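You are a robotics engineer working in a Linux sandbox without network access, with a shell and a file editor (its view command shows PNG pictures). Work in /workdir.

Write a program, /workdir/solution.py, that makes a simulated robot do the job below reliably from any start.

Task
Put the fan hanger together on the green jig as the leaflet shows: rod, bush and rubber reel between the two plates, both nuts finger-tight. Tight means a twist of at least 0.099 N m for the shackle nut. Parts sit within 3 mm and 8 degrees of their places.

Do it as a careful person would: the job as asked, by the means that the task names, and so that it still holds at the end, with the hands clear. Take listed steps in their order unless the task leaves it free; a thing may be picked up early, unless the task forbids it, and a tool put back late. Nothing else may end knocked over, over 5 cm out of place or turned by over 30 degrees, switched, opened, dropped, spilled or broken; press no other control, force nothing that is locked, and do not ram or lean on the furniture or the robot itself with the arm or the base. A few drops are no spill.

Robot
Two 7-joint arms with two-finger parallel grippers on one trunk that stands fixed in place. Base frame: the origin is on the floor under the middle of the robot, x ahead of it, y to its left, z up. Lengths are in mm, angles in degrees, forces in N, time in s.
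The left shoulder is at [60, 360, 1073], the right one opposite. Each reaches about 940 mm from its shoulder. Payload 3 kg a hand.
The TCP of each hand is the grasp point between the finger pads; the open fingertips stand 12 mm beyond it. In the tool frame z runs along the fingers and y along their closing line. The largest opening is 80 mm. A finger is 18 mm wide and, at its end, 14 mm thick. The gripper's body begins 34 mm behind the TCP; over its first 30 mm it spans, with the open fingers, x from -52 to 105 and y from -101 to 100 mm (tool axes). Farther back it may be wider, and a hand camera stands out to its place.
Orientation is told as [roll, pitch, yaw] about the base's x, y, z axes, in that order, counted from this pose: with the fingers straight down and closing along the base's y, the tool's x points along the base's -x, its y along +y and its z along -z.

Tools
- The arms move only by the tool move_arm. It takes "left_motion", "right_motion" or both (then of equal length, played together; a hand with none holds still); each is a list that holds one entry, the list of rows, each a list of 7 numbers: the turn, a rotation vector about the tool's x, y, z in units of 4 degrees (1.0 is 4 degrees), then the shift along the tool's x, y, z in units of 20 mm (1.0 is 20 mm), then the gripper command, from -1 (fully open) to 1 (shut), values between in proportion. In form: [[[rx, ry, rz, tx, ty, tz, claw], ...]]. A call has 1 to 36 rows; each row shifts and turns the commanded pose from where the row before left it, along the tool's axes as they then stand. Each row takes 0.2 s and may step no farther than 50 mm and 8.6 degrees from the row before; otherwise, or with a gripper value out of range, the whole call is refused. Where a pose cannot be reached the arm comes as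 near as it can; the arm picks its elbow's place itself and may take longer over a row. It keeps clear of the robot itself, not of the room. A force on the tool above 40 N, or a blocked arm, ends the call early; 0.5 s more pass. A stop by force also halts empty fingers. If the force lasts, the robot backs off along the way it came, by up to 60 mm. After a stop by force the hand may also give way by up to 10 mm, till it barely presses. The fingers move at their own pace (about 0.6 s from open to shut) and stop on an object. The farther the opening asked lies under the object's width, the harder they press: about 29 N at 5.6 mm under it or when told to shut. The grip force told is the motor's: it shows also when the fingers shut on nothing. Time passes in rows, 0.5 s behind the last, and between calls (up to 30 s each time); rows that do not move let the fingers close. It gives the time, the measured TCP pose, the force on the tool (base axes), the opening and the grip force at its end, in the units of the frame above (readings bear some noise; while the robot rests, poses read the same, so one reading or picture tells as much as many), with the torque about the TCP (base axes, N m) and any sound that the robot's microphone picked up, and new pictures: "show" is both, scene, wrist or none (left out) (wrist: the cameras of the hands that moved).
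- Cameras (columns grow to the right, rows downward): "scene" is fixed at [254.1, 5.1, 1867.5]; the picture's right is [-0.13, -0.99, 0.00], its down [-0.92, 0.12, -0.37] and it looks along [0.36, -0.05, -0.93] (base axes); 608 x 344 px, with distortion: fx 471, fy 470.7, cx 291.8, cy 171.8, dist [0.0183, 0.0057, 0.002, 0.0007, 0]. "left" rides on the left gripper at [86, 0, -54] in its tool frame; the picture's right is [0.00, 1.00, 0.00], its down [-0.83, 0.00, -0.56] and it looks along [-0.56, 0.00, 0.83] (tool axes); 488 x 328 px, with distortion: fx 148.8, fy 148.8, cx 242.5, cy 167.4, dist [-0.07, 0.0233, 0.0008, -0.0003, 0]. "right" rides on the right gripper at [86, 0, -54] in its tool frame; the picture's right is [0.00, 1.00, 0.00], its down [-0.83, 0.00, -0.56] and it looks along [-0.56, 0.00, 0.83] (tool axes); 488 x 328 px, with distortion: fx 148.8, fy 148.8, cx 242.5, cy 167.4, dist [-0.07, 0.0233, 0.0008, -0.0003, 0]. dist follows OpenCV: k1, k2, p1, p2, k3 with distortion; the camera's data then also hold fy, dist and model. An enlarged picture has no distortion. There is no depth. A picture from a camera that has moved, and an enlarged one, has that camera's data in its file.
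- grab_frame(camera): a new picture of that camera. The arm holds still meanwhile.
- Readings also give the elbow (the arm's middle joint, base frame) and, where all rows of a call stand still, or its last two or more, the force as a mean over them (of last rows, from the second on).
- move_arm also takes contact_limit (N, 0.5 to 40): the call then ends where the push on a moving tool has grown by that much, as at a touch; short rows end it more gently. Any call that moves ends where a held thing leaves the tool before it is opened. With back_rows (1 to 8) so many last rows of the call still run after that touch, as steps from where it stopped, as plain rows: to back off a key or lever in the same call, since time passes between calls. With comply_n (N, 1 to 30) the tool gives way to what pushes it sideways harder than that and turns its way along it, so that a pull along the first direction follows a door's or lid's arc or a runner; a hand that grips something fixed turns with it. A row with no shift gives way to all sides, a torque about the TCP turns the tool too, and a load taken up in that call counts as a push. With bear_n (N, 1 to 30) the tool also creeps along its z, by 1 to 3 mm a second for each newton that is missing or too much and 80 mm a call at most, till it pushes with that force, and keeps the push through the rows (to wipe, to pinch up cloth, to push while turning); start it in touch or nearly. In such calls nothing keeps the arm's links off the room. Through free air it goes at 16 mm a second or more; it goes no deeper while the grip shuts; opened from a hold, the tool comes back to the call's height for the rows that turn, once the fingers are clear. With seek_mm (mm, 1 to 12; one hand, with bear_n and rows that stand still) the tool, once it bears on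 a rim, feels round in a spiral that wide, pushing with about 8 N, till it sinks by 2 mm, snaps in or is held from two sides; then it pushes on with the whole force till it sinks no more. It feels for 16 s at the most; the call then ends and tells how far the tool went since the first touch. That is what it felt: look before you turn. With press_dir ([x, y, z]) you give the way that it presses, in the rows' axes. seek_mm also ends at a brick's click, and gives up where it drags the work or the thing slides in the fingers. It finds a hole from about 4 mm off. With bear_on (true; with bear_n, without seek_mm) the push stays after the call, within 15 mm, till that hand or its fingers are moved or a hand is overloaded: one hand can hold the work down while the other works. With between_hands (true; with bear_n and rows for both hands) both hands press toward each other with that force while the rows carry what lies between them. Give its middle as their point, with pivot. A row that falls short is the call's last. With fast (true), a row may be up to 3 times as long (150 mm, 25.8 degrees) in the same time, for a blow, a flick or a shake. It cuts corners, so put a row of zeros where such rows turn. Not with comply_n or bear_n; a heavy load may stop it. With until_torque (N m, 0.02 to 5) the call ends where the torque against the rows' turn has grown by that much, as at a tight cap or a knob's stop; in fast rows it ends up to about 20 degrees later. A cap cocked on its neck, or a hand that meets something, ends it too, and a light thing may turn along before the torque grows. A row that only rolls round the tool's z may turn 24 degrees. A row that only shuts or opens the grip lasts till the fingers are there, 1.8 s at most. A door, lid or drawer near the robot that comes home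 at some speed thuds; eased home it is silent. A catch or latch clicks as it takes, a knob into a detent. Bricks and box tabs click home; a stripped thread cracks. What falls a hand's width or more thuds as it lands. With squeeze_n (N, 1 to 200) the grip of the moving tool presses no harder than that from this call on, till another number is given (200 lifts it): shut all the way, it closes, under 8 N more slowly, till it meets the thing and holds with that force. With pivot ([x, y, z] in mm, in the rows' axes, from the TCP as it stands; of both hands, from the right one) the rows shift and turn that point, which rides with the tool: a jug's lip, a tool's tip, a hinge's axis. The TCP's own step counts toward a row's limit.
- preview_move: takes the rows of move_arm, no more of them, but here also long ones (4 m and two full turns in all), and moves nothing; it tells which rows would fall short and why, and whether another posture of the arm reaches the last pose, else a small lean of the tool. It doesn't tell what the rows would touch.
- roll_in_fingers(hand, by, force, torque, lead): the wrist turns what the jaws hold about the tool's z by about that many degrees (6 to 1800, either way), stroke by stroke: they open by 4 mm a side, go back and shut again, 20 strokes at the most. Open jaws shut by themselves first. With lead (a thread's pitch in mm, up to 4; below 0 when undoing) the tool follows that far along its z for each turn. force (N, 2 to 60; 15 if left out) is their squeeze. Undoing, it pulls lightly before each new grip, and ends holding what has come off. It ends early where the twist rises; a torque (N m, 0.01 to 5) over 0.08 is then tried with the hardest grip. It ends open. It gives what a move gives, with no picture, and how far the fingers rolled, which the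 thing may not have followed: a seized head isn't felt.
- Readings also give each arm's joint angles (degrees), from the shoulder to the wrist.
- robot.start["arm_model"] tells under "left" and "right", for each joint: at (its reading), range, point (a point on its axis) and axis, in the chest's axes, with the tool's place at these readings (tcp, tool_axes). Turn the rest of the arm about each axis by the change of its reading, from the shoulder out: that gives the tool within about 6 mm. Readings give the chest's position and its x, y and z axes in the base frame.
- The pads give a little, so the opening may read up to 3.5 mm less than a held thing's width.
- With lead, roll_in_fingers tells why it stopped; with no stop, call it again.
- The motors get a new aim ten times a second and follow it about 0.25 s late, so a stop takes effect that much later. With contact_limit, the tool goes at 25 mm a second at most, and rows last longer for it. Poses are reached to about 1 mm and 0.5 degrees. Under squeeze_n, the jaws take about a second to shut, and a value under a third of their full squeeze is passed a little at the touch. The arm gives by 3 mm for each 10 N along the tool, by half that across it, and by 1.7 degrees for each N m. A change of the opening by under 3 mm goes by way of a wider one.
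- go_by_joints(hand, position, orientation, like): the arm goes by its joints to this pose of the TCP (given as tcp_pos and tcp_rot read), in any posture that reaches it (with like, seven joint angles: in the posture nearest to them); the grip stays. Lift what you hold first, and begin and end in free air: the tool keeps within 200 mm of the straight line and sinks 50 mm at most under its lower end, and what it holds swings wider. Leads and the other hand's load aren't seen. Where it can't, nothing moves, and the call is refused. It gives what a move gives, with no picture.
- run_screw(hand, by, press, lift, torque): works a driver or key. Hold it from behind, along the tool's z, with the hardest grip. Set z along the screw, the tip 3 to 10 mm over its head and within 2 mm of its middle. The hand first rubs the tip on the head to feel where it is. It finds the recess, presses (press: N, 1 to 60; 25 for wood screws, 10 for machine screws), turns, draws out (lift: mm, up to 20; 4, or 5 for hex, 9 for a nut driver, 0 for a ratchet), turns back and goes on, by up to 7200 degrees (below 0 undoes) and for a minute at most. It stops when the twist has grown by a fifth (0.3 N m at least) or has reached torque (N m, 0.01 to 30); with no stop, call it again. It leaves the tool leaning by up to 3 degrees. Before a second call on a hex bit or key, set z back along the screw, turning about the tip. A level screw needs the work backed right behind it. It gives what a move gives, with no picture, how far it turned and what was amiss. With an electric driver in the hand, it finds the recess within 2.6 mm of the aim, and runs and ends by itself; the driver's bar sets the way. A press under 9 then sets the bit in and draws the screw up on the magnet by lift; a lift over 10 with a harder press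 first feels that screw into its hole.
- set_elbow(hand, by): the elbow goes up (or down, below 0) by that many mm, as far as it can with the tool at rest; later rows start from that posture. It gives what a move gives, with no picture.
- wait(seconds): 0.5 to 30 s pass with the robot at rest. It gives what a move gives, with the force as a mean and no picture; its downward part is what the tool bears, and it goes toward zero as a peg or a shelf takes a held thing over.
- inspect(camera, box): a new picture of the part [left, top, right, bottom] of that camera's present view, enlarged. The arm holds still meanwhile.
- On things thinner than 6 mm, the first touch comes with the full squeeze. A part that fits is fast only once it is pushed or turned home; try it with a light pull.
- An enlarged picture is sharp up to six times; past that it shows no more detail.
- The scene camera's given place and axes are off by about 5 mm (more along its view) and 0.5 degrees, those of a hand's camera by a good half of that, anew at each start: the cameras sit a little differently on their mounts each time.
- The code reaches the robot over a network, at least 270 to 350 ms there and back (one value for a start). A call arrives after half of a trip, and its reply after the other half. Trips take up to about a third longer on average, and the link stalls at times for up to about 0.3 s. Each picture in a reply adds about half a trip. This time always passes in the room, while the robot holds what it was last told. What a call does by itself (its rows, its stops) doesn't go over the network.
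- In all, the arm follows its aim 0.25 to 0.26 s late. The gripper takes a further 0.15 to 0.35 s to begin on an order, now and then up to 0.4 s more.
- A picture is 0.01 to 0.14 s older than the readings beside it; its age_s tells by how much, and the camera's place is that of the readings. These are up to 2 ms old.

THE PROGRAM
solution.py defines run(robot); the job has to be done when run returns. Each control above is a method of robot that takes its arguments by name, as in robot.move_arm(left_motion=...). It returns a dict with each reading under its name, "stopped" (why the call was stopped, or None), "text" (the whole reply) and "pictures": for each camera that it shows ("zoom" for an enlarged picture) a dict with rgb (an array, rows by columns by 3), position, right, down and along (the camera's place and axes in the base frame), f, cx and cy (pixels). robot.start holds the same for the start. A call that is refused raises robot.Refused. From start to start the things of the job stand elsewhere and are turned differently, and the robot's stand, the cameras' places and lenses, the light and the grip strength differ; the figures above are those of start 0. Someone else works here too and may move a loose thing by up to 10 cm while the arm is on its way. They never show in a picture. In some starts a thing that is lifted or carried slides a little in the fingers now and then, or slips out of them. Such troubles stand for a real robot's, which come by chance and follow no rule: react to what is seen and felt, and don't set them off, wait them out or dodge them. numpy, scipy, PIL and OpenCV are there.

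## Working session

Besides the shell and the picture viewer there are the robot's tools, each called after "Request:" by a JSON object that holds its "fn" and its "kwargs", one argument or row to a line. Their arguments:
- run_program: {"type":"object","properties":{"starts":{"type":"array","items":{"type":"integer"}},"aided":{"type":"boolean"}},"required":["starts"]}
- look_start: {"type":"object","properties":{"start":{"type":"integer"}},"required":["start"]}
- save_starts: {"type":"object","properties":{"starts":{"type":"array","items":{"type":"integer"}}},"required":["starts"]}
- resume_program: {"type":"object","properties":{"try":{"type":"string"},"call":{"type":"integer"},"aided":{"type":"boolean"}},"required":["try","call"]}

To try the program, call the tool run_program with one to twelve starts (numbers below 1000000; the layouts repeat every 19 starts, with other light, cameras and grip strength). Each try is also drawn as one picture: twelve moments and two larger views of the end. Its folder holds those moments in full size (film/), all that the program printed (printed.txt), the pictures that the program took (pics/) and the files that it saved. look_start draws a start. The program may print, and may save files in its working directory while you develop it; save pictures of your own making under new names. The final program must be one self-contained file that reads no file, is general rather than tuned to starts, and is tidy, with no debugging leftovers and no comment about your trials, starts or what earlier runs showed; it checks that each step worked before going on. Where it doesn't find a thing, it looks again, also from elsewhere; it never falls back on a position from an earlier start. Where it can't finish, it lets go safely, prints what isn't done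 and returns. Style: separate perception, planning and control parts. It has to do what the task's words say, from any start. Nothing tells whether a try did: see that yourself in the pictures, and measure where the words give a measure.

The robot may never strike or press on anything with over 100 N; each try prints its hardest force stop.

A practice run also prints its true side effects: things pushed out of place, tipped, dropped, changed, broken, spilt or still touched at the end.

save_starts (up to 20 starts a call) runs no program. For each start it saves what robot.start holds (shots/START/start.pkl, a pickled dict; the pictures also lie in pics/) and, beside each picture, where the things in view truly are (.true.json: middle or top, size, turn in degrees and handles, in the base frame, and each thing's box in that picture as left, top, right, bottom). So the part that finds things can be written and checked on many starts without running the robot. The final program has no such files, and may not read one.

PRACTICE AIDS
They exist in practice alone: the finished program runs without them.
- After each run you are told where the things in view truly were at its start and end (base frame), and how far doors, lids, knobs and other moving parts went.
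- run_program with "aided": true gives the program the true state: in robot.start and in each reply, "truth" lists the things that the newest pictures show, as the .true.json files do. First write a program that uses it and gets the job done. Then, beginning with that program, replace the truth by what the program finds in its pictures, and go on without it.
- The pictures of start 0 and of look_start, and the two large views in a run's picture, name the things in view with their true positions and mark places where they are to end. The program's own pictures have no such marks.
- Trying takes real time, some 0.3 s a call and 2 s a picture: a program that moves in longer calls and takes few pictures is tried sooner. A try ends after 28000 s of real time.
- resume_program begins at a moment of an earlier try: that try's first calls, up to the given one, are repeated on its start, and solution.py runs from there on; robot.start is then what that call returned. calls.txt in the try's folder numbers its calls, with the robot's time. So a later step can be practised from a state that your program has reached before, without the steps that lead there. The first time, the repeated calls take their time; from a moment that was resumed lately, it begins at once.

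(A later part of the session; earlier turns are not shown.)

```bash
cd /workdir && wc -l src/*.py && cat src/a_geometry.py src/b_parts.py
```

```text
  167 src/a_geometry.py
  173 src/b_parts.py
  215 src/c_vision.py
  247 src/d_finding.py
  285 src/e_planning.py
  515 src/f_control.py
 1602 total
"""Puts the fan hanger together on the green jig, in the order of the leaflet.

The file has four parts: geometry, perception, planning and control.
Lengths are in mm, angles in degrees and forces in N, all in the robot's base frame.
"""
import itertools
from dataclasses import dataclass

import cv2
import numpy as np
from scipy import ndimage
from scipy.spatial import KDTree
from scipy.spatial.transform import Rotation

# ======================================================================================
# Geometry: poses and the shapes of the parts
# ======================================================================================

X, Y, Z = np.eye(3)


def unit(v):
    return v / np.maximum(np.linalg.norm(v, axis=-1, keepdims=True), 1e-12)


def turn(axis, degrees):
    return Rotation.from_rotvec(np.asarray(axis, float) * degrees, degrees=True).as_matrix()


def turn_vector(matrix):
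    return Rotation.from_matrix(matrix).as_rotvec(degrees=True)


def wrap(angle, period=360.0):
    return (angle + period / 2) % period - period / 2


def heading(v):
    return float(np.degrees(np.arctan2(v[1], v[0])))


def angle_between(a, b):
    return float(np.degrees(np.arccos(np.clip(unit(a) @ unit(b), -1, 1))))


def flat_distance(a, b):
    return float(np.hypot(a[0] - b[0], a[1] - b[1]))


class Pose:
    """A rigid frame: origin p, axes in the columns of R."""

    def __init__(self, p=(0, 0, 0), R=np.eye(3)):
        self.p, self.R = np.array(p, float), np.array(R, float)

    def __matmul__(self, other):
        return Pose(self.p + self.R @ other.p, self.R @ other.R)

    def __call__(self, points):
        return np.asarray(points, float) @ self.R.T + self.p

    def inverse(self):
        return Pose(-self.R.T @ self.p, self.R.T)

    def shifted(self, by):
        return Pose(self.p + by, self.R)

    def spun(self, degrees):
        return self @ Pose(R=turn(Z, degrees))

    def nudged(self, step):
        """Shifted by step[:3] and turned by step[3:], both in its own axes."""
        return self @ Pose(step[:3], turn(step[3:], 1))


def ring(radius, z, count=32):
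    a = np.arange(count) * 2 * np.pi / count
    return np.c_[radius * np.cos(a), radius * np.sin(a), np.full(count, float(z))]


def hexagon(across_flats, z):
    return ring(across_flats / np.sqrt(3), z, 6)


def rectangle(x0, x1, y0, y1, z):
    return np.array([[x0, y0, z], [x1, y0, z], [x1, y1, z], [x0, y1, z]], float)


def lattice(x0, x1, y0, y1, z0, z1, spacing):
    """Points that fill a box."""
    spans = [np.linspace(a, b, int(np.ceil((b - a) / spacing)) + 1)
             for a, b in ((x0, x1), (y0, y1), (z0, z1))]
    return np.stack(np.meshgrid(*spans), -1).reshape(-1, 3)


class Solid:
    """A convex body between two outlines; a rounded one has no creases on its side."""

    def __init__(self, bottom, top, rounded=False, capped=(True, True)):
        self.corners = np.vstack([bottom, top])
        middle = self.corners.mean(0)
        after = np.roll(np.arange(len(bottom)), -1)
        cap = unit(np.cross(bottom - bottom.mean(0), bottom[after] - bottom.mean(0)).sum(0))
        anchors = np.vstack([bottom, bottom[0], top[0]])
        normals = np.vstack([unit(np.cross(bottom[after] - bottom, top - bottom)), cap, cap])
        normals *= np.sign(((anchors - middle) * normals).sum(1))[:, None]
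        self.normals, self.offsets = normals, (normals * anchors).sum(1)
        self.edges = []
        for i, j in enumerate(after):
            self.edges.append((bottom[j], top[j], normals[i], normals[j], rounded))
            for outline, normal, shown in zip((bottom, top), normals[-2:], capped):
                if shown:
                    self.edges.append((outline[i], outline[j], normals[i], normal, False))

    def hides(self, eye, points, margin):
        """For each point, whether the line of sight runs through the body grown by margin."""
        room = self.offsets + margin - self.normals @ eye
        rate = (points - eye) @ self.normals.T + 1e-12
        crossing = room / rate
        enter = np.where(rate < 0, crossing, 0).max(1)
        leave = np.where(rate > 0, crossing, 1).min(1)
        return np.maximum(enter, 0) < np.minimum(leave, 1)


def box(x0, x1, y0, y1, z0, z1, **options):
    return Solid(rectangle(x0, x1, y0, y1, z0), rectangle(x0, x1, y0, y1, z1), **options)


def cylinder(radius, z0, z1, **options):
    return Solid(ring(radius, z0), ring(radius, z1), rounded=True, **options)


class Shape:
    """Convex bodies and the rims of holes in them, with points spread along all edges.

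    Rough bodies only take up room: their edges are not looked for.
    """

    def __init__(self, solids, rims=(), spacing=1.0, rough=()):
        self.solids = [*solids, *rough]
        edges = [edge for solid in solids for edge in solid.edges]
        for outline, normal in rims:
            edges += [(a, b, normal, normal, False)
                      for a, b in zip(outline, np.roll(outline, -1, 0))]
        rows = []
        for a, b, face, other_face, rounded in edges:
            length = np.linalg.norm(b - a)
            count = max(1, round(length / spacing))
            rows += [(a + (b - a) * (k + 0.5) / count, (b - a) / length, face, other_face,
                      rounded, length / count) for k in range(count)]
        (self.points, self.tangents, self.faces, self.other_faces,
         self.rounded, self.lengths) = map(np.array, zip(*rows))
        self.corners = np.vstack([solid.corners for solid in self.solids])
        self.low, self.high = self.corners.min(0), self.corners.max(0)

    def hides(self, pose, eye, points, margin=0.0):
        to_local = pose.inverse()
        eye, points = to_local(eye), to_local(points)
        return np.any([solid.hides(eye, points, margin) for solid in self.solids], axis=0)

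    def seen_from(self, eye):
        """Indices of the edge points that show from an eye given in the shape's frame."""
        sight = eye - self.points
        first = (sight * self.faces).sum(1) > 0
        second = (sight * self.other_faces).sum(1) > 0
        index = np.flatnonzero(np.where(self.rounded, first != second, first | second))
        return index[~self.hides(Pose(), eye, self.points[index], -0.1)]


BENCH = 800.0            # height of the bench top
PITCH = 52.0             # between the two bolts
JIG_TOP = 11.5           # the pocket block's top over the bench
POCKET_FLOOR = 7.4
BOLT_LENGTH, HEAD_HEIGHT = 44.3, 5.3
PLATE_THICKNESS, SPACER_HEIGHT, NUT_HEIGHT = 3.0, 21.0, 9.0
ROD_RADIUS, ROD_HALF, ROD_HOLE = 10.5, 115.0, 102.0
THREAD_LEAD = 1.25
PAD = 4.0                # the middle of the finger pads along the tool's z
PLAIN_END = 4.8          # how far a nut slides onto a bolt before the thread takes it


def bore(radius, z0, z1, x=0.0):
    return [(ring(radius, z0) + x * X, -Z), (ring(radius, z1) + x * X, Z)]


def jig_shape():
    """Origin on the bench under the inner pocket, x toward the saddle."""
    return Shape([box(-82, 28, -26, 26, 0, JIG_TOP), box(28, 198, -26, 26, 0, 4)],
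                 [(hexagon(13.75, JIG_TOP) + x * X, Z) for x in (0, -PITCH)],
                 rough=[box(160, 174, -24, 24, 4, 34)])


def bolt_shape():
    """Origin under the head, z toward the tip."""
    neck = BOLT_LENGTH - 2
    return Shape([Solid(hexagon(13, 0), hexagon(13, HEAD_HEIGHT)),
                  cylinder(3.95, HEAD_HEIGHT, neck, capped=(False, False)),
                  Solid(ring(3.95, neck), ring(3, BOLT_LENGTH), True, (False, True))], spacing=0.8)


def plate_shape():
    """Origin in the middle of the underside, x through the holes."""
    a = np.linspace(-np.pi / 2, np.pi / 2, 21)
    end = np.c_[PITCH / 2 + 13 * np.cos(a), 13 * np.sin(a), 0 * a]
    outline = np.vstack([end, -end])
    return Shape([Solid(outline, outline + PLATE_THICKNESS * Z, True)],
                 [rim for x in (-PITCH / 2, PITCH / 2) for rim in bore(4.5, 0, PLATE_THICKNESS, x)])


def rod_shape():
    """Origin in the middle, x along the tube, z along its cross holes."""
    hole = ring(4.5, 0)
    hole[:, 2] = np.sqrt(ROD_RADIUS ** 2 - hole[:, 1] ** 2)
    ends = [ring(ROD_RADIUS, x)[:, [2, 0, 1]] for x in (-ROD_HALF, ROD_HALF)]
    return Shape([Solid(*ends, True)], [(hole * [1, 1, s] + x * X, s * Z)
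                                        for x in (-ROD_HOLE, ROD_HOLE) for s in (1, -1)])


def reel_shape():
    """Origin in the middle of the underside; both flanges have a chamfer outside."""
    top = SPACER_HEIGHT
    return Shape([Solid(ring(18.5, 0), ring(20, 1.5), True, (True, False)), cylinder(20, 1.5, 3.5),
                  cylinder(12, 3.5, top - 3.5, capped=(False, False)),
                  cylinder(20, top - 3.5, top - 1.5),
                  Solid(ring(20, top - 1.5), ring(18.5, top), True, (False, True))],
                 bore(6.3, 0, top))


def bush_shape():
    top = SPACER_HEIGHT
    return Shape([Solid(ring(5.5, 0), ring(6, 0.5), True, (True, False)),
                  cylinder(6, 0.5, top - 0.5, capped=(True, False)),
                  Solid(ring(6, top - 0.5), ring(5.5, top), True, (False, True))], bore(4.8, 0, top))


def nut_shape():
    return Shape([Solid(hexagon(13, 0), hexagon(13, NUT_HEIGHT))], bore(4.35, 0, NUT_HEIGHT), 0.7)


def resting(height, tilt=0):
    return Pose((BENCH + height) * Z, turn(X, tilt))


@dataclass(frozen=True, eq=False)
class Kind:
    """A sort of part: how it looks, how it may lie and how it is held."""
    name: str
    shape: Shape
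    rests: tuple              # poses that it can rest in, the usual one first
    period: int               # a turn about z that leaves it as it was
    focus: tuple              # the point to look at, and how much around it
    extent: float
    width: float              # between the pads
    holds: tuple              # points that may go between the pads
    sides: tuple = (0,)       # headings in its frame at which the hand's camera may stand
    play: float = 6.5         # between the part and each open pad
    overhang: float = -1.0    # how far the fingertips may reach under it
    settles: float = 28.0     # the tilt from which it safely falls back on its foot
    mouth: tuple = (0, 0, 0)  # the point that goes on or in first

    @property
    def opening(self):
        return self.width + 2 * self.play


ROUND = 15
JIG = jig_shape()
BOLT = Kind("bolt", bolt_shape(), (resting(0), resting(4.5), resting(6.5, 94)), 60,
            (0, 0, 20), 25, 7.9, ((0, 0, 33), (0, 0, 36.5)), sides=(0, 15, 30, 45), settles=8)
PLATE = Kind("plate", plate_shape(), (resting(16), resting(1)), 180,
             (0, 0, 1.5), 40, 26, ((0, 0, 2.5),), play=1.8, overhang=6)
BUSH = Kind("bush", bush_shape(), (resting(0), resting(4.5), resting(6, 90)), ROUND,
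            (0, 0, 10), 18, 12, ((0, 0, 11), (0, 0, 15)), settles=16)
REEL = Kind("reel", reel_shape(), (resting(0), resting(4.5), resting(20, 90)), ROUND,
            (0, 0, 10), 26, 39, ((0, 0, 10),))
ROD = Kind("rod", rod_shape(), (resting(25.7), resting(ROD_RADIUS)), 180,
           (-85, 0, 5), 36, 21, ((-22, 0, -1), (-40, 0, -1)), sides=(180,), play=5,
           mouth=(-ROD_HOLE, 0, -ROD_RADIUS))
NUT = Kind("nut", nut_shape(), (resting(0), resting(4.5), resting(6.5, 90)), 60,
           (0, 0, 5), 14, 13, ((0, 0, 4.5),))
KINDS = (ROD, PLATE, REEL, NUT, BUSH, BOLT)     # the easiest to tell first


@dataclass(eq=False)
class Part:
    kind: Kind
    pose: Pose

    @property
    def body(self):
        return self.kind.shape, self.pose

    @property
    def middle(self):
        return self.pose((self.kind.shape.low + self.kind.shape.high) / 2)

    @property
    def upright(self):
        return self.pose.R[2, 2] > 0.8

    @property
    def foot(self):
        return self.pose(self.kind.shape.corners)[:, 2].min()

    def covers(self, point, margin):
        shape, local = self.kind.shape, self.pose.inverse()(point)
        return bool(((local > shape.low - margin) & (local < shape.high + margin)).all())


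@dataclass(frozen=True, eq=False)
class Step:
    """A step of the leaflet. Places and heights are in the jig's frame."""
    name: str
    kind: Kind
    place: tuple              # where the part is let go
    period: int               # a turn about z that fits as well
    entry: float              # the height at which its mouth meets its guide
    guides: tuple = ()        # the steps whose parts it goes over; none for a pocket


def leaflet():
    tips = POCKET_FLOOR + BOLT_LENGTH
    lower = POCKET_FLOOR + HEAD_HEIGHT
    spacers = lower + PLATE_THICKNESS
    upper = spacers + SPACER_HEIGHT
    outer = Step("outer bolt", BOLT, (-PITCH, 0, POCKET_FLOOR), 60, JIG_TOP)
    inner = Step("inner bolt", BOLT, (0, 0, POCKET_FLOOR), 60, JIG_TOP)
    bush = Step("bush", BUSH, (-PITCH, 0, spacers), ROUND, tips, (outer,))
    return (outer, inner,
            Step("lower plate", PLATE, (-PITCH / 2, 0, lower), 180, tips, (outer, inner)),
            bush,
            Step("reel", REEL, (-PITCH, 0, spacers), ROUND, upper, (bush,)),
            Step("rod", ROD, (ROD_HOLE, 0, spacers + ROD_RADIUS), 360, tips, (inner,)),
            Step("upper plate", PLATE, (-PITCH / 2, 0, upper), 180, tips, (outer, inner)),
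            Step("outer nut", NUT, (-PITCH, 0, tips - PLAIN_END), ROUND, tips, (outer,)),
            Step("inner nut", NUT, (0, 0, tips - PLAIN_END), ROUND, tips, (inner,)))


STEPS = leaflet()
NUT_SEAT = POCKET_FLOOR + HEAD_HEIGHT + 2 * PLATE_THICKNESS + SPACER_HEIGHT
```

```bash
cd /workdir && cat src/c_vision.py
```

```text
# ======================================================================================
# Perception: shapes are fitted to the edges in enlarged pictures of the hand cameras
# ======================================================================================

FAINT_EDGE = 0.02        # change of log brightness for each pixel that just counts as an edge
EDGE_ERROR = 0.3         # how far off a millimetre of edge may be seen
SEEN = 0.5               # the share of a part's edges that a close view has to show
CAMERA_MOUNT = Pose([86, 0, -54], turn(Y, -34.2) @ turn(Z, 90))
FINGER = Shape([box(-9, 9, -1.5, 12.5, -5, 12),
                Solid(rectangle(-10.5, 10.5, 6.5, 14, -5), rectangle(-10.5, 10.5, 17, 27, -25))])
PALM = Shape([box(-25, 25, -100, 100, -100, -33)], spacing=50)


def hand_bodies(tool, opening):
    """What the hand puts in the way of its own camera."""
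    return [(PALM, tool), *((FINGER, tool.spun(a) @ Pose(opening / 2 * Y)) for a in (0, 180))]


def lens(picture):
    """The camera matrix and the distortion of a picture."""
    matrix = [[picture["f"], 0, picture["cx"]],
              [0, picture.get("fy", picture["f"]), picture["cy"]], [0, 0, 1]]
    return np.array(matrix, float), np.array(picture.get("dist", np.zeros(5)), float)


def warp(image, to_image, size):
    return cv2.warpPerspective(image, to_image, size, flags=cv2.INTER_LINEAR | cv2.WARP_INVERSE_MAP)


def edge_directions(tone, blur, faint):
    """Edge direction as (cos 2a, sin 2a), near zero where there is no clear edge."""
    gx, gy = (cv2.Sobel(tone, -1, *order, scale=1 / 8) for order in ((1, 0), (0, 1)))
    xx, yy, xy = (cv2.GaussianBlur(cv2.transform(a * b, np.full((1, 3), 1 / 3)), (0, 0), blur)
                  for a, b in ((gx, gx), (gy, gy), (gx, gy)))
    total = xx + yy + faint ** 2 / max(blur, 1.0)
    return np.dstack([(xx - yy) / total, 2 * xy / total])


class View:
    """A picture without distortion, the camera's pose, and the shapes that stand in its way."""

    def __init__(self, picture, correction=Pose(), blockers=()):
        self.rgb = np.asarray(picture["rgb"], np.float32)
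        self.size = np.array(self.rgb.shape[1::-1])
        self.f, self.centre = picture["f"], np.array([picture["cx"], picture["cy"]])
        self.matrix = np.c_[np.eye(3, 2) * self.f, [*self.centre, 1]]
        matrix, distortion = lens(picture)
        if distortion.any():
            self.rgb = cv2.undistort(self.rgb, matrix, distortion, None, self.matrix)
        axes = np.column_stack([picture["right"], picture["down"], picture["along"]])
        self.reported = Pose(picture["position"], Rotation.from_matrix(axes).as_matrix())
        self.camera = self.reported @ correction
        self.blockers = list(blockers)
        self.tone = cv2.GaussianBlur(np.log(self.rgb + 30), (0, 0), 0.7)
        self._fields = {}

    def correct(self, correction):
        self.camera = self.reported @ correction

    def project(self, points):
        q = (np.asarray(points) - self.camera.p) @ self.camera.R
        return q[..., :2] / np.maximum(q[..., 2:], 1.0) * self.f + self.centre

    def rays(self, pixels):
        xy = (np.asarray(pixels, float) - self.centre) / self.f
        return np.concatenate([xy, np.ones_like(xy[..., :1])], -1) @ self.camera.R.T

    def at_height(self, pixels, z):
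        rays = self.rays(pixels)
        drop = np.asarray(z - self.camera.p[2])[..., None]
        return self.camera.p + rays * drop / np.minimum(rays[..., 2:], -1e-3)

    def scale(self, point):
        """Pixels for each mm at a point."""
        return self.f / max((point - self.camera.p) @ self.camera.R[:, 2], 30.0)

    def contains(self, pixels, border=3):
        return ((pixels > border) & (pixels < self.size - 1 - border)).all(-1)

    def from_plane(self, z):
        """The homography from x and y at a height to the picture."""
        return self.matrix @ self.camera.R.T @ np.column_stack([X, Y, z * Z - self.camera.p])

    def edge_field(self, blur):
        blur = round(max(blur, 0.5) * 2) / 2
        if blur not in self._fields:
            self._fields[blur] = cv2.GaussianBlur(edge_directions(self.tone, blur, FAINT_EDGE),
                                                  (0, 0), 0.7 * blur)
        return self._fields[blur]

    def outline(self, shape, pose, blockers=()):
        """The shape's visible edge points: indices, pixels, edge normals and lengths."""
        index = shape.seen_from(pose.inverse()(self.camera.p))
        points = pose(shape.points[index])
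        keep = self.contains(self.project(points))
        for other, other_pose in (*self.blockers, *blockers):
            keep[keep] = ~other.hides(other_pose, self.camera.p, points[keep], -0.15)
        index, points = index[keep], points[keep]
        pixels = self.project(points)
        tangents = shape.tangents[index] @ pose.R.T
        along = unit(self.project(points + 0.05 * tangents) - pixels)
        across = np.linalg.norm(np.cross(tangents, unit(points - self.camera.p)), axis=1)
        return index, pixels, np.c_[-along[:, 1], along[:, 0]], shape.lengths[index] * across

    def nearest_edges(self, pixels, normals, reach):
        """Along each normal, the offset of the best edge within reach, and its clearness."""
        steps = np.arange(-np.ceil(reach) - 1, np.ceil(reach) + 1.1, 0.5)
        line = pixels[:, None] + steps[None, :, None] * normals[:, None]
        sideways = np.c_[-normals[:, 1], normals[:, 0]][:, None]
        profile = np.mean([cv2.remap(self.tone, (line + k * sideways).astype(np.float32), None,
                                     cv2.INTER_LINEAR, borderMode=cv2.BORDER_REPLICATE)
                           for k in (-1.5, 0, 1.5)], axis=0)
        contrast = np.sqrt(((profile[:, 2:] - profile[:, :-2]) ** 2).mean(2))
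        slope = np.linalg.norm(np.exp(profile[:, 2:]) - np.exp(profile[:, :-2]), axis=2)
        before, here, after = slope[:, :-2], slope[:, 1:-1], slope[:, 2:]
        steps, contrast = steps[2:-2], contrast[:, 1:-1] * ((here >= before) & (here > after))
        best = (np.sqrt(contrast) * np.exp(-0.5 * (steps / (0.6 * reach)) ** 2)).argmax(1)
        at = np.arange(len(pixels)), best
        bend = np.minimum(before[at] - 2 * here[at] + after[at], -1e-6)
        offsets = steps[best] + np.clip(0.25 * (before[at] - after[at]) / bend, -0.5, 0.5)
        return offsets, contrast[at] ** 2 / (contrast[at] ** 2 + (2 * FAINT_EDGE) ** 2)


def edge_equations(view, shape, pose, reach, blockers=()):
    """Weighted linear equations that pull the shape's edges onto the picture's.

    Gives the derivatives by a nudge of the shape and of the camera, and the misses.
    """
    index, pixels, normals, lengths = view.outline(shape, pose, blockers)
    if len(index) == 0:
        return np.zeros((0, 6)), np.zeros((0, 6)), np.zeros(0)
    local = shape.points[index]
    q = view.camera.inverse()(pose(local))
    mm = q[:, 2] / view.f
    reach = max(reach / np.median(mm), 2.0)
    offsets, clearness = view.nearest_edges(pixels, normals, reach)
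    weights = np.sqrt(lengths * clearness / (1 + (offsets / (0.3 * reach)) ** 2)) / EDGE_ERROR
    in_camera = np.c_[normals, -(normals * q[:, :2]).sum(1) / q[:, 2]] * weights[:, None]
    in_shape = in_camera @ view.camera.R.T @ pose.R
    return (np.c_[in_shape, np.radians(np.cross(local, in_shape))],
            -np.c_[in_camera, np.radians(np.cross(q, in_camera))], offsets * mm * weights)


def fit(views, shape, guess, freedom, axes=np.eye(3), reaches=(1.5, 1.0, 0.7, 0.5, 0.4, 0.4),
        blockers=(), start=None):
    """The pose at which the shape's edges match the views.

    freedom tells how far it is likely to be from the guess, along and about the given axes.
    """
    pose = start or guess
    stiffness = 1 / np.maximum(freedom, 1e-3)
    for reach in reaches:
        equations = [edge_equations(view, shape, pose, reach, blockers) for view in views]
        to_axes = np.kron(np.eye(2), axes.T @ pose.R)
        away = np.r_[(pose.p - guess.p) @ axes, turn_vector(pose.R @ guess.R.T) @ axes]
        matrix = np.vstack([e[0] for e in equations] + [stiffness[:, None] * to_axes])
        misses = np.concatenate([e[2] for e in equations] + [-stiffness * away])
        pose = pose.nudged(np.linalg.lstsq(matrix, misses, rcond=None)[0])
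    return pose


def match(view, shape, pose, shifts=np.zeros((1, 3)), tolerance=0.15, blockers=(), most=600):
    """For each shift of the pose, the share of the shape's edges that the picture shows."""
    index, _, normals, lengths = view.outline(shape, pose, blockers)
    if lengths.sum() < 15:
        return np.zeros(len(shifts))
    thin = slice(None, None, len(index) // most + 1)
    points, (nx, ny), lengths = pose(shape.points[index[thin]]), normals[thin].T, lengths[thin]
    pixels = view.project(points + shifts[:, None]).astype(np.float32)
    seen = cv2.remap(view.edge_field(tolerance * view.scale(points.mean(0))), pixels, None,
                     cv2.INTER_LINEAR)
    return (seen * np.c_[nx * nx - ny * ny, 2 * nx * ny]).sum(2) @ lengths / lengths.sum()


def evidence(view, shape, pose, blockers=()):
    """The length of the edges that match beyond chance; it compares unlike poses fairly."""
    length = view.outline(shape, pose, blockers)[3].sum()
    return length * (match(view, shape, pose, blockers=blockers)[0] - 0.3)


def grid(first, second, step):
    """Shifts out to plus and minus two vectors, about a step apart."""
    spans = [np.linspace(-1, 1, 2 * int(np.ceil(np.linalg.norm(v) / step)) + 1)[:, None] * v
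             for v in (first, second)]
    return (spans[0][:, None] + spans[1][None]).reshape(-1, 3)


def search(view, shape, poses, shifts, tolerance, blockers=()):
    """Each pose at its best shift, as (match, pose), the best first."""
    found = []
    for pose in poses:
        scores = match(view, shape, pose, shifts, tolerance, blockers, most=200)
        found.append((float(scores.max()), pose.shifted(shifts[scores.argmax()])))
    return sorted(found, key=lambda entry: -entry[0])


def calibrate(views, jig, jig_freedom):
    """From views of the jig at several turns of one hand: its camera's correction and the jig."""
    correction, guess = Pose(), jig
    free = [0, 1, 5]
    for reach in (6, 5, 4, 3, 2, 1.5, 1, 0.7, 0.5, 0.5):
        equations = [edge_equations(view, JIG, jig, reach) for view in views]
        moved = guess.inverse() @ jig
        away = np.r_[moved.p[:2], turn_vector(moved.R)[2], correction.p, turn_vector(correction.R)]
        stiffness = 1 / np.r_[jig_freedom, 2, 2, 3, 0.15, 0.15, 0.15]
        matrix = np.vstack([np.c_[e[0][:, free], e[1]] for e in equations] + [np.diag(stiffness)])
        misses = np.concatenate([e[2] for e in equations] + [-stiffness * away])
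        step = np.linalg.lstsq(matrix, misses, rcond=None)[0]
        jig = jig.nudged(np.r_[step[:2], 0, 0, 0, step[2]])
        correction = correction.nudged(step[3:])
        for view in views:
            view.correct(correction)
    return correction, jig
```

```bash
cd /workdir && cat src/d_finding.py
```

```text
def green_bars(view):
    """Poses, but for a half turn, of the middles of green things as large as the jig."""
    red, green, blue = cv2.split(view.rgb)
    labels, _ = ndimage.label((green > 1.12 * np.maximum(red, blue)) & (green > 40), np.ones((3, 3)))
    for label in np.flatnonzero(np.bincount(labels.ravel())[1:] > 150) + 1:
        points = view.at_height(np.argwhere(labels == label)[:, ::-1], BENCH + 8)
        middle, (length, width), yaw = cv2.minAreaRect(points[:, :2].astype(np.float32))
        if length < width:
            length, width, yaw = width, length, yaw + 90
        if 260 < length < 305 and 35 < width < 100 and np.hypot(*middle) < 1000:
            yield Pose([*middle, BENCH], turn(Z, yaw))


def find_jig(views, bar):
    """The jig's pose from that of a green bar, or None where the edges do not bear it out."""
    view = min(views, key=lambda view: flat_distance(view.camera.p, bar.p))
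    origin = Pose(-(JIG.low + JIG.high) / 2 * X)
    poses = [bar.spun(end + yaw) @ origin for end in (0, 180) for yaw in np.arange(-6, 6.1, 0.75)]
    score, pose = search(view, JIG, poses, grid(27 * X, 27 * Y, 1.5), 1.0)[0]
    return pose if score > 0.5 else None


def stereo_heights(views):
    """For each of some views taken side by side, the height of what its pixels show."""
    def mean(image):
        return cv2.blur(image, (7, 7))

    greys = [view.tone.mean(2) for view in views]
    greys = [grey - cv2.GaussianBlur(grey, (0, 0), 4) for grey in greys]
    eyes = np.array([view.camera.p for view in views])
    top = eyes[:, 2].mean()
    levels = top - 1 / np.linspace(1 / (top - BENCH + 15), 1 / 90, 130)
    for view, grey in zip(views, greys):
        neighbours = np.argsort(np.linalg.norm(eyes - view.camera.p, axis=1))[1:4]
        level = mean(grey)
        spread = mean(grey * grey) - level * level + 1e-4
        best, height = np.full_like(grey, 0.55), np.full_like(grey, np.nan)
        for z in levels:
            to_plane, likeness = np.linalg.inv(view.from_plane(z)), []
            for k in neighbours:
                other = warp(greys[k], views[k].from_plane(z) @ to_plane, grey.shape[::-1])
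                other_level = mean(other)
                likeness.append(2 * (mean(grey * other) - level * other_level)
                                / (spread + mean(other * other) - other_level * other_level))
            best_two = (sum(likeness) - np.min(likeness, axis=0)) / 2
            height[best_two > best] = z
            best = np.maximum(best, best_two)
        yield height


def surface_points(views):
    """Points on the bench and on all that stands there, where the views agree on them."""
    heights, agreed = list(stereo_heights(views)), []
    for view, height in zip(views, heights):
        pixels = np.dstack(np.meshgrid(*map(np.arange, view.size)))
        points = view.at_height(pixels, np.nan_to_num(height))
        gaps = np.array([height - cv2.remap(other_height, other.project(points).astype(np.float32),
                                            None, cv2.INTER_NEAREST, borderValue=np.nan)
                         for other, other_height in zip(views, heights)])
        agreed.append(points[((abs(gaps) < 4).sum(0) >= 3) & ~(gaps > 25).any(0)])
    cube = np.array([6, 6, 4])
    cubes, counts = np.unique(np.vstack(agreed) // cube, axis=0, return_counts=True)
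    points = (cubes[counts >= 3] + 0.5) * cube
    return points[KDTree(points).query_ball_point(points, 22, return_length=True) >= 18]


class Overlay:
    """Several views laid over each other on level planes, where edges at that height add up."""

    CELL = 1.25

    def __init__(self, views, middle, half_size):
        self.views, self.low = views, middle[:2] - half_size
        self.size = [int(2 * half / self.CELL) for half in half_size]
        self._fields = {}

    def edge_field(self, z):
        if z not in self._fields:
            from_cells = np.c_[np.eye(3, 2) * self.CELL, [*self.low, 1]]
            total, count = 0, 0.3
            for view in self.views:
                tone = warp(view.tone, view.from_plane(z) @ from_cells, self.size)
                seen = cv2.erode((tone[..., 0] > 0).astype(np.float32), np.ones((7, 7)))[..., None]
                total, count = total + seen * edge_directions(tone, 0.5, 0.03), count + seen
            self._fields[z] = total / count
        return self._fields[z]

    def suggest(self, kind, rest, count=30):
        """The poses at which the outline of a resting part, seen from above, shows best."""
        shape = kind.shape
        index = shape.seen_from(rest.inverse()(1e4 * Z))
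        heights = rest(shape.points[index])[:, 2]
        z = round(np.median(heights))
        index = index[abs(heights - z) < 3]
        weights = shape.lengths[index, None] / shape.lengths[index].sum()
        radius = np.linalg.norm(rest(shape.points[index])[:, :2], axis=1).max()
        half = int(radius / self.CELL) + 2
        layers = cv2.split(self.edge_field(z))
        best, best_yaw = np.zeros_like(layers[0]), np.zeros_like(layers[0])
        for yaw in np.arange(0, kind.period if rest.R[2, 2] > 0.9 else 360, 170 / radius):
            pose = Pose(R=turn(Z, yaw)) @ rest
            column, row = np.rint(pose(shape.points[index])[:, :2] / self.CELL + half).astype(int).T
            tx, ty, _ = pose.R @ shape.tangents[index].T
            kernel = np.zeros((2 * half + 1, 2 * half + 1, 2), np.float32)
            np.add.at(kernel, (row, column), np.c_[ty * ty - tx * tx, -2 * tx * ty] * weights)
            score = sum(cv2.filter2D(layer, -1, part, borderType=cv2.BORDER_CONSTANT)
                        for layer, part in zip(layers, cv2.split(kernel)))
            best_yaw[score > best] = yaw
            best = np.maximum(best, score)
        peaks = np.argwhere((best == ndimage.maximum_filter(best, 9)) & (best > 0.2))
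        return [Pose([*(self.low + self.CELL * peak[::-1]), 0], turn(Z, best_yaw[tuple(peak)])) @ rest
                for peak in peaks[np.argsort(-best[tuple(peaks.T)])][:count]]

    def rate(self, part):
        """Fits a suggested part to the nearest views and tells how well it matches them."""
        middle, shape = part.middle, part.kind.shape
        views = sorted((view for view in self.views if view.contains(view.project(middle), 15)),
                       key=lambda view: np.linalg.norm(view.camera.p - middle))[:4]
        pose = fit(views, shape, part.pose, [3, 3, 0.3, 0, 0, 10], reaches=(2, 1.5, 1))
        part.pose = pose.shifted((part.pose.p - pose.p) * Z)
        return sum(match(view, shape, pose)[0] for view in views) / max(len(views), 1.5)

    def find(self, kind, count, doubt):
        """Up to count parts of a kind, the likeliest first; doubt(part) lowers a part's rating."""
        least = 0.38 if kind is BOLT else 0.6
        rated, found = [], []
        for rest in kind.rests:
            parts = (Part(kind, pose) for pose in self.suggest(kind, rest))
            rated += [(self.rate(part) - doubt(part), part) for part in parts if doubt(part) < 1]
            found = []
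            for score, part in sorted(rated, key=lambda entry: -entry[0]):
                if score > least and not any(other.covers(part.middle, 5) for _, other in found):
                    found.append((score, part))
            if sum(score > 0.68 for score, _ in found) >= count:
                break
        return [part for _, part in found[:count]]


def turns_about_z(pose, span, step):
    return [Pose(pose.p, turn(Z, yaw) @ pose.R) for yaw in np.arange(-span, span + 0.01, step)]


def locate(views, part):
    """A resting part near where it is expected, or None if the last view does not show it.

    The first view, from above, gives its place; a second one, from aside, its height.
    """
    kind, view = part.kind, views[-1]
    spin = 0 if kind.period == ROUND and part.upright else 20
    sights = [unit(view.camera.p - part.middle) for view in views]
    parallax = np.linalg.norm(np.cross(sights[0], sights[-1]))
    if len(views) == 1:
        poses = turns_about_z(part.pose, *((30, 6) if kind.period == 60 else (6, 2)))
        shifts = grid(9 * X, 9 * Y, 0.7)
    else:
        poses = [part.pose]
        shifts = grid(12 * parallax * sights[0], 2 * view.camera.R[:, 0], 0.5)
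    _, start = search(view, kind.shape, poses, shifts, 0.4)[0]
    pose = fit(views, kind.shape, Pose(part.pose.p, start.R), [9, 9, 3 * parallax ** 2, 0, 0, spin],
               start=start)
    alone = fit([view], kind.shape, pose, [1, 1, 0, 0, 0, 0], reaches=(1, 0.5))
    return pose if match(view, kind.shape, alone)[0] > SEEN else None


def locate_held(view, kind, tool, gripped, blockers=()):
    """Where a part sits in the tool's frame, given how it was gripped; None if it does not show.

    It may have slid up or down between the pads, and turned about their closing line.
    """
    shape, before = kind.shape, tool @ gripped
    axes = turn(Z, heading(tool.R[:, 1]) - 90)
    freedom = [0.15, 0.5, 0.5, 1, 2, 0.2 if kind.period == ROUND else 4]
    pad = Pose(tool(PAD * Z), tool.R)
    poses = [pad @ Pose(R=turn(Y, pitch)) @ pad.inverse() @ before for pitch in range(-24, 25, 2)]
    guesses = [(1.0, before)]
    for trust, aside in ((0.92, 0), (0.75, 4)):
        found = search(view, shape, poses, grid(12 * Z, aside * axes[:, 0], 0.5), 0.3, blockers)
        guesses += [(trust - 0.006 * angle_between(pose.R[:, 2], before.R[:, 2]), pose)
                    for _, pose in found[:2]]
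    fits = [(trust, fit([view], shape, pose, freedom, axes, blockers=blockers))
            for trust, pose in guesses]
    _, pose = max(fits, key=lambda entry: entry[0] * evidence(view, shape, entry[1], blockers))
    return tool.inverse() @ pose if match(view, shape, pose, blockers=blockers)[0] > SEEN else None


class Scene:
    """What is known of the bench. Each arm has its own measure of the jig's pose."""

    def __init__(self):
        self.jig = {}
        self.fitted = {}          # step: the pose of its part in the jig's frame
        self.loose = []
        self.mistaken = []        # parts that were not there on a close look
        self.surface = np.zeros((0, 3))
        self.clutter = np.zeros((0, 3))

    def assembly(self, side, without=None):
        return [Part(step.kind, self.jig[side] @ pose)
                for step, pose in self.fitted.items() if step is not without]

    def bodies(self, side, without=None):
        """The jig and the parts on it."""
        return [(JIG, self.jig[side]), *(part.body for part in self.assembly(side, without))]

    def missing(self, kind):
        return (sum(step.kind is kind and step not in self.fitted for step in STEPS)
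                - sum(part.kind is kind for part in self.loose))

    def add_parts(self, overlay, side):
        """Looks for all parts whose place is not known."""
        def doubt(part):
            taken = any(other.covers(part.middle, 4) for other in self.loose + self.assembly(side))
            return taken + 0.12 * sum(other.kind is part.kind and other.upright == part.upright
                                      and flat_distance(other.middle, part.middle) < 6
                                      for other in self.mistaken)

        for kind in KINDS:
            if self.missing(kind) > 0:
                self.loose = overlay.find(kind, self.missing(kind), doubt) + self.loose

    def set_surface(self, points, bodies=()):
        """Keeps as clutter the points over the bench that the known bodies do not explain."""
        self.surface = points
        points = points[points[:, 2] > BENCH + 9]
        for shape, pose in bodies:
            local = pose.inverse()(points)
            gap = np.linalg.norm(local - np.clip(local, shape.low, shape.high), axis=1)
            points = points[gap > 22]
        self.clutter = points

    def refit_jig(self, side, view, blockers=()):
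        blockers = [*blockers, *(part.body for part in self.assembly(side))]
        self.jig[side] = fit([view], JIG, self.jig[side], [0.7, 0.7, 0, 0, 0, 0.03],
                             reaches=(2.2, 1.5, 1, 0.7, 0.5), blockers=blockers)

    def see_fitted(self, side, view, step, pose, freedom, blockers=()):
        """A step's part near a pose in the jig's frame, or None if the view does not show it."""
        blockers = [*blockers, *self.bodies(side, without=step)]
        jig, shape = self.jig[side], step.kind.shape
        _, nearby = search(view, shape, [jig @ pose], grid(2 * X, 2 * Y, 0.4), 0.3, blockers)[0]
        fits = [fit([view], shape, jig @ pose, freedom, blockers=blockers, start=start)
                for start in (None, nearby)]
        scores = [match(view, shape, pose, blockers=blockers)[0] for pose in fits]
        best = fits[int(scores[1] > scores[0] + 0.05)]
        return jig.inverse() @ best if max(scores) > SEEN - 0.08 else None
```

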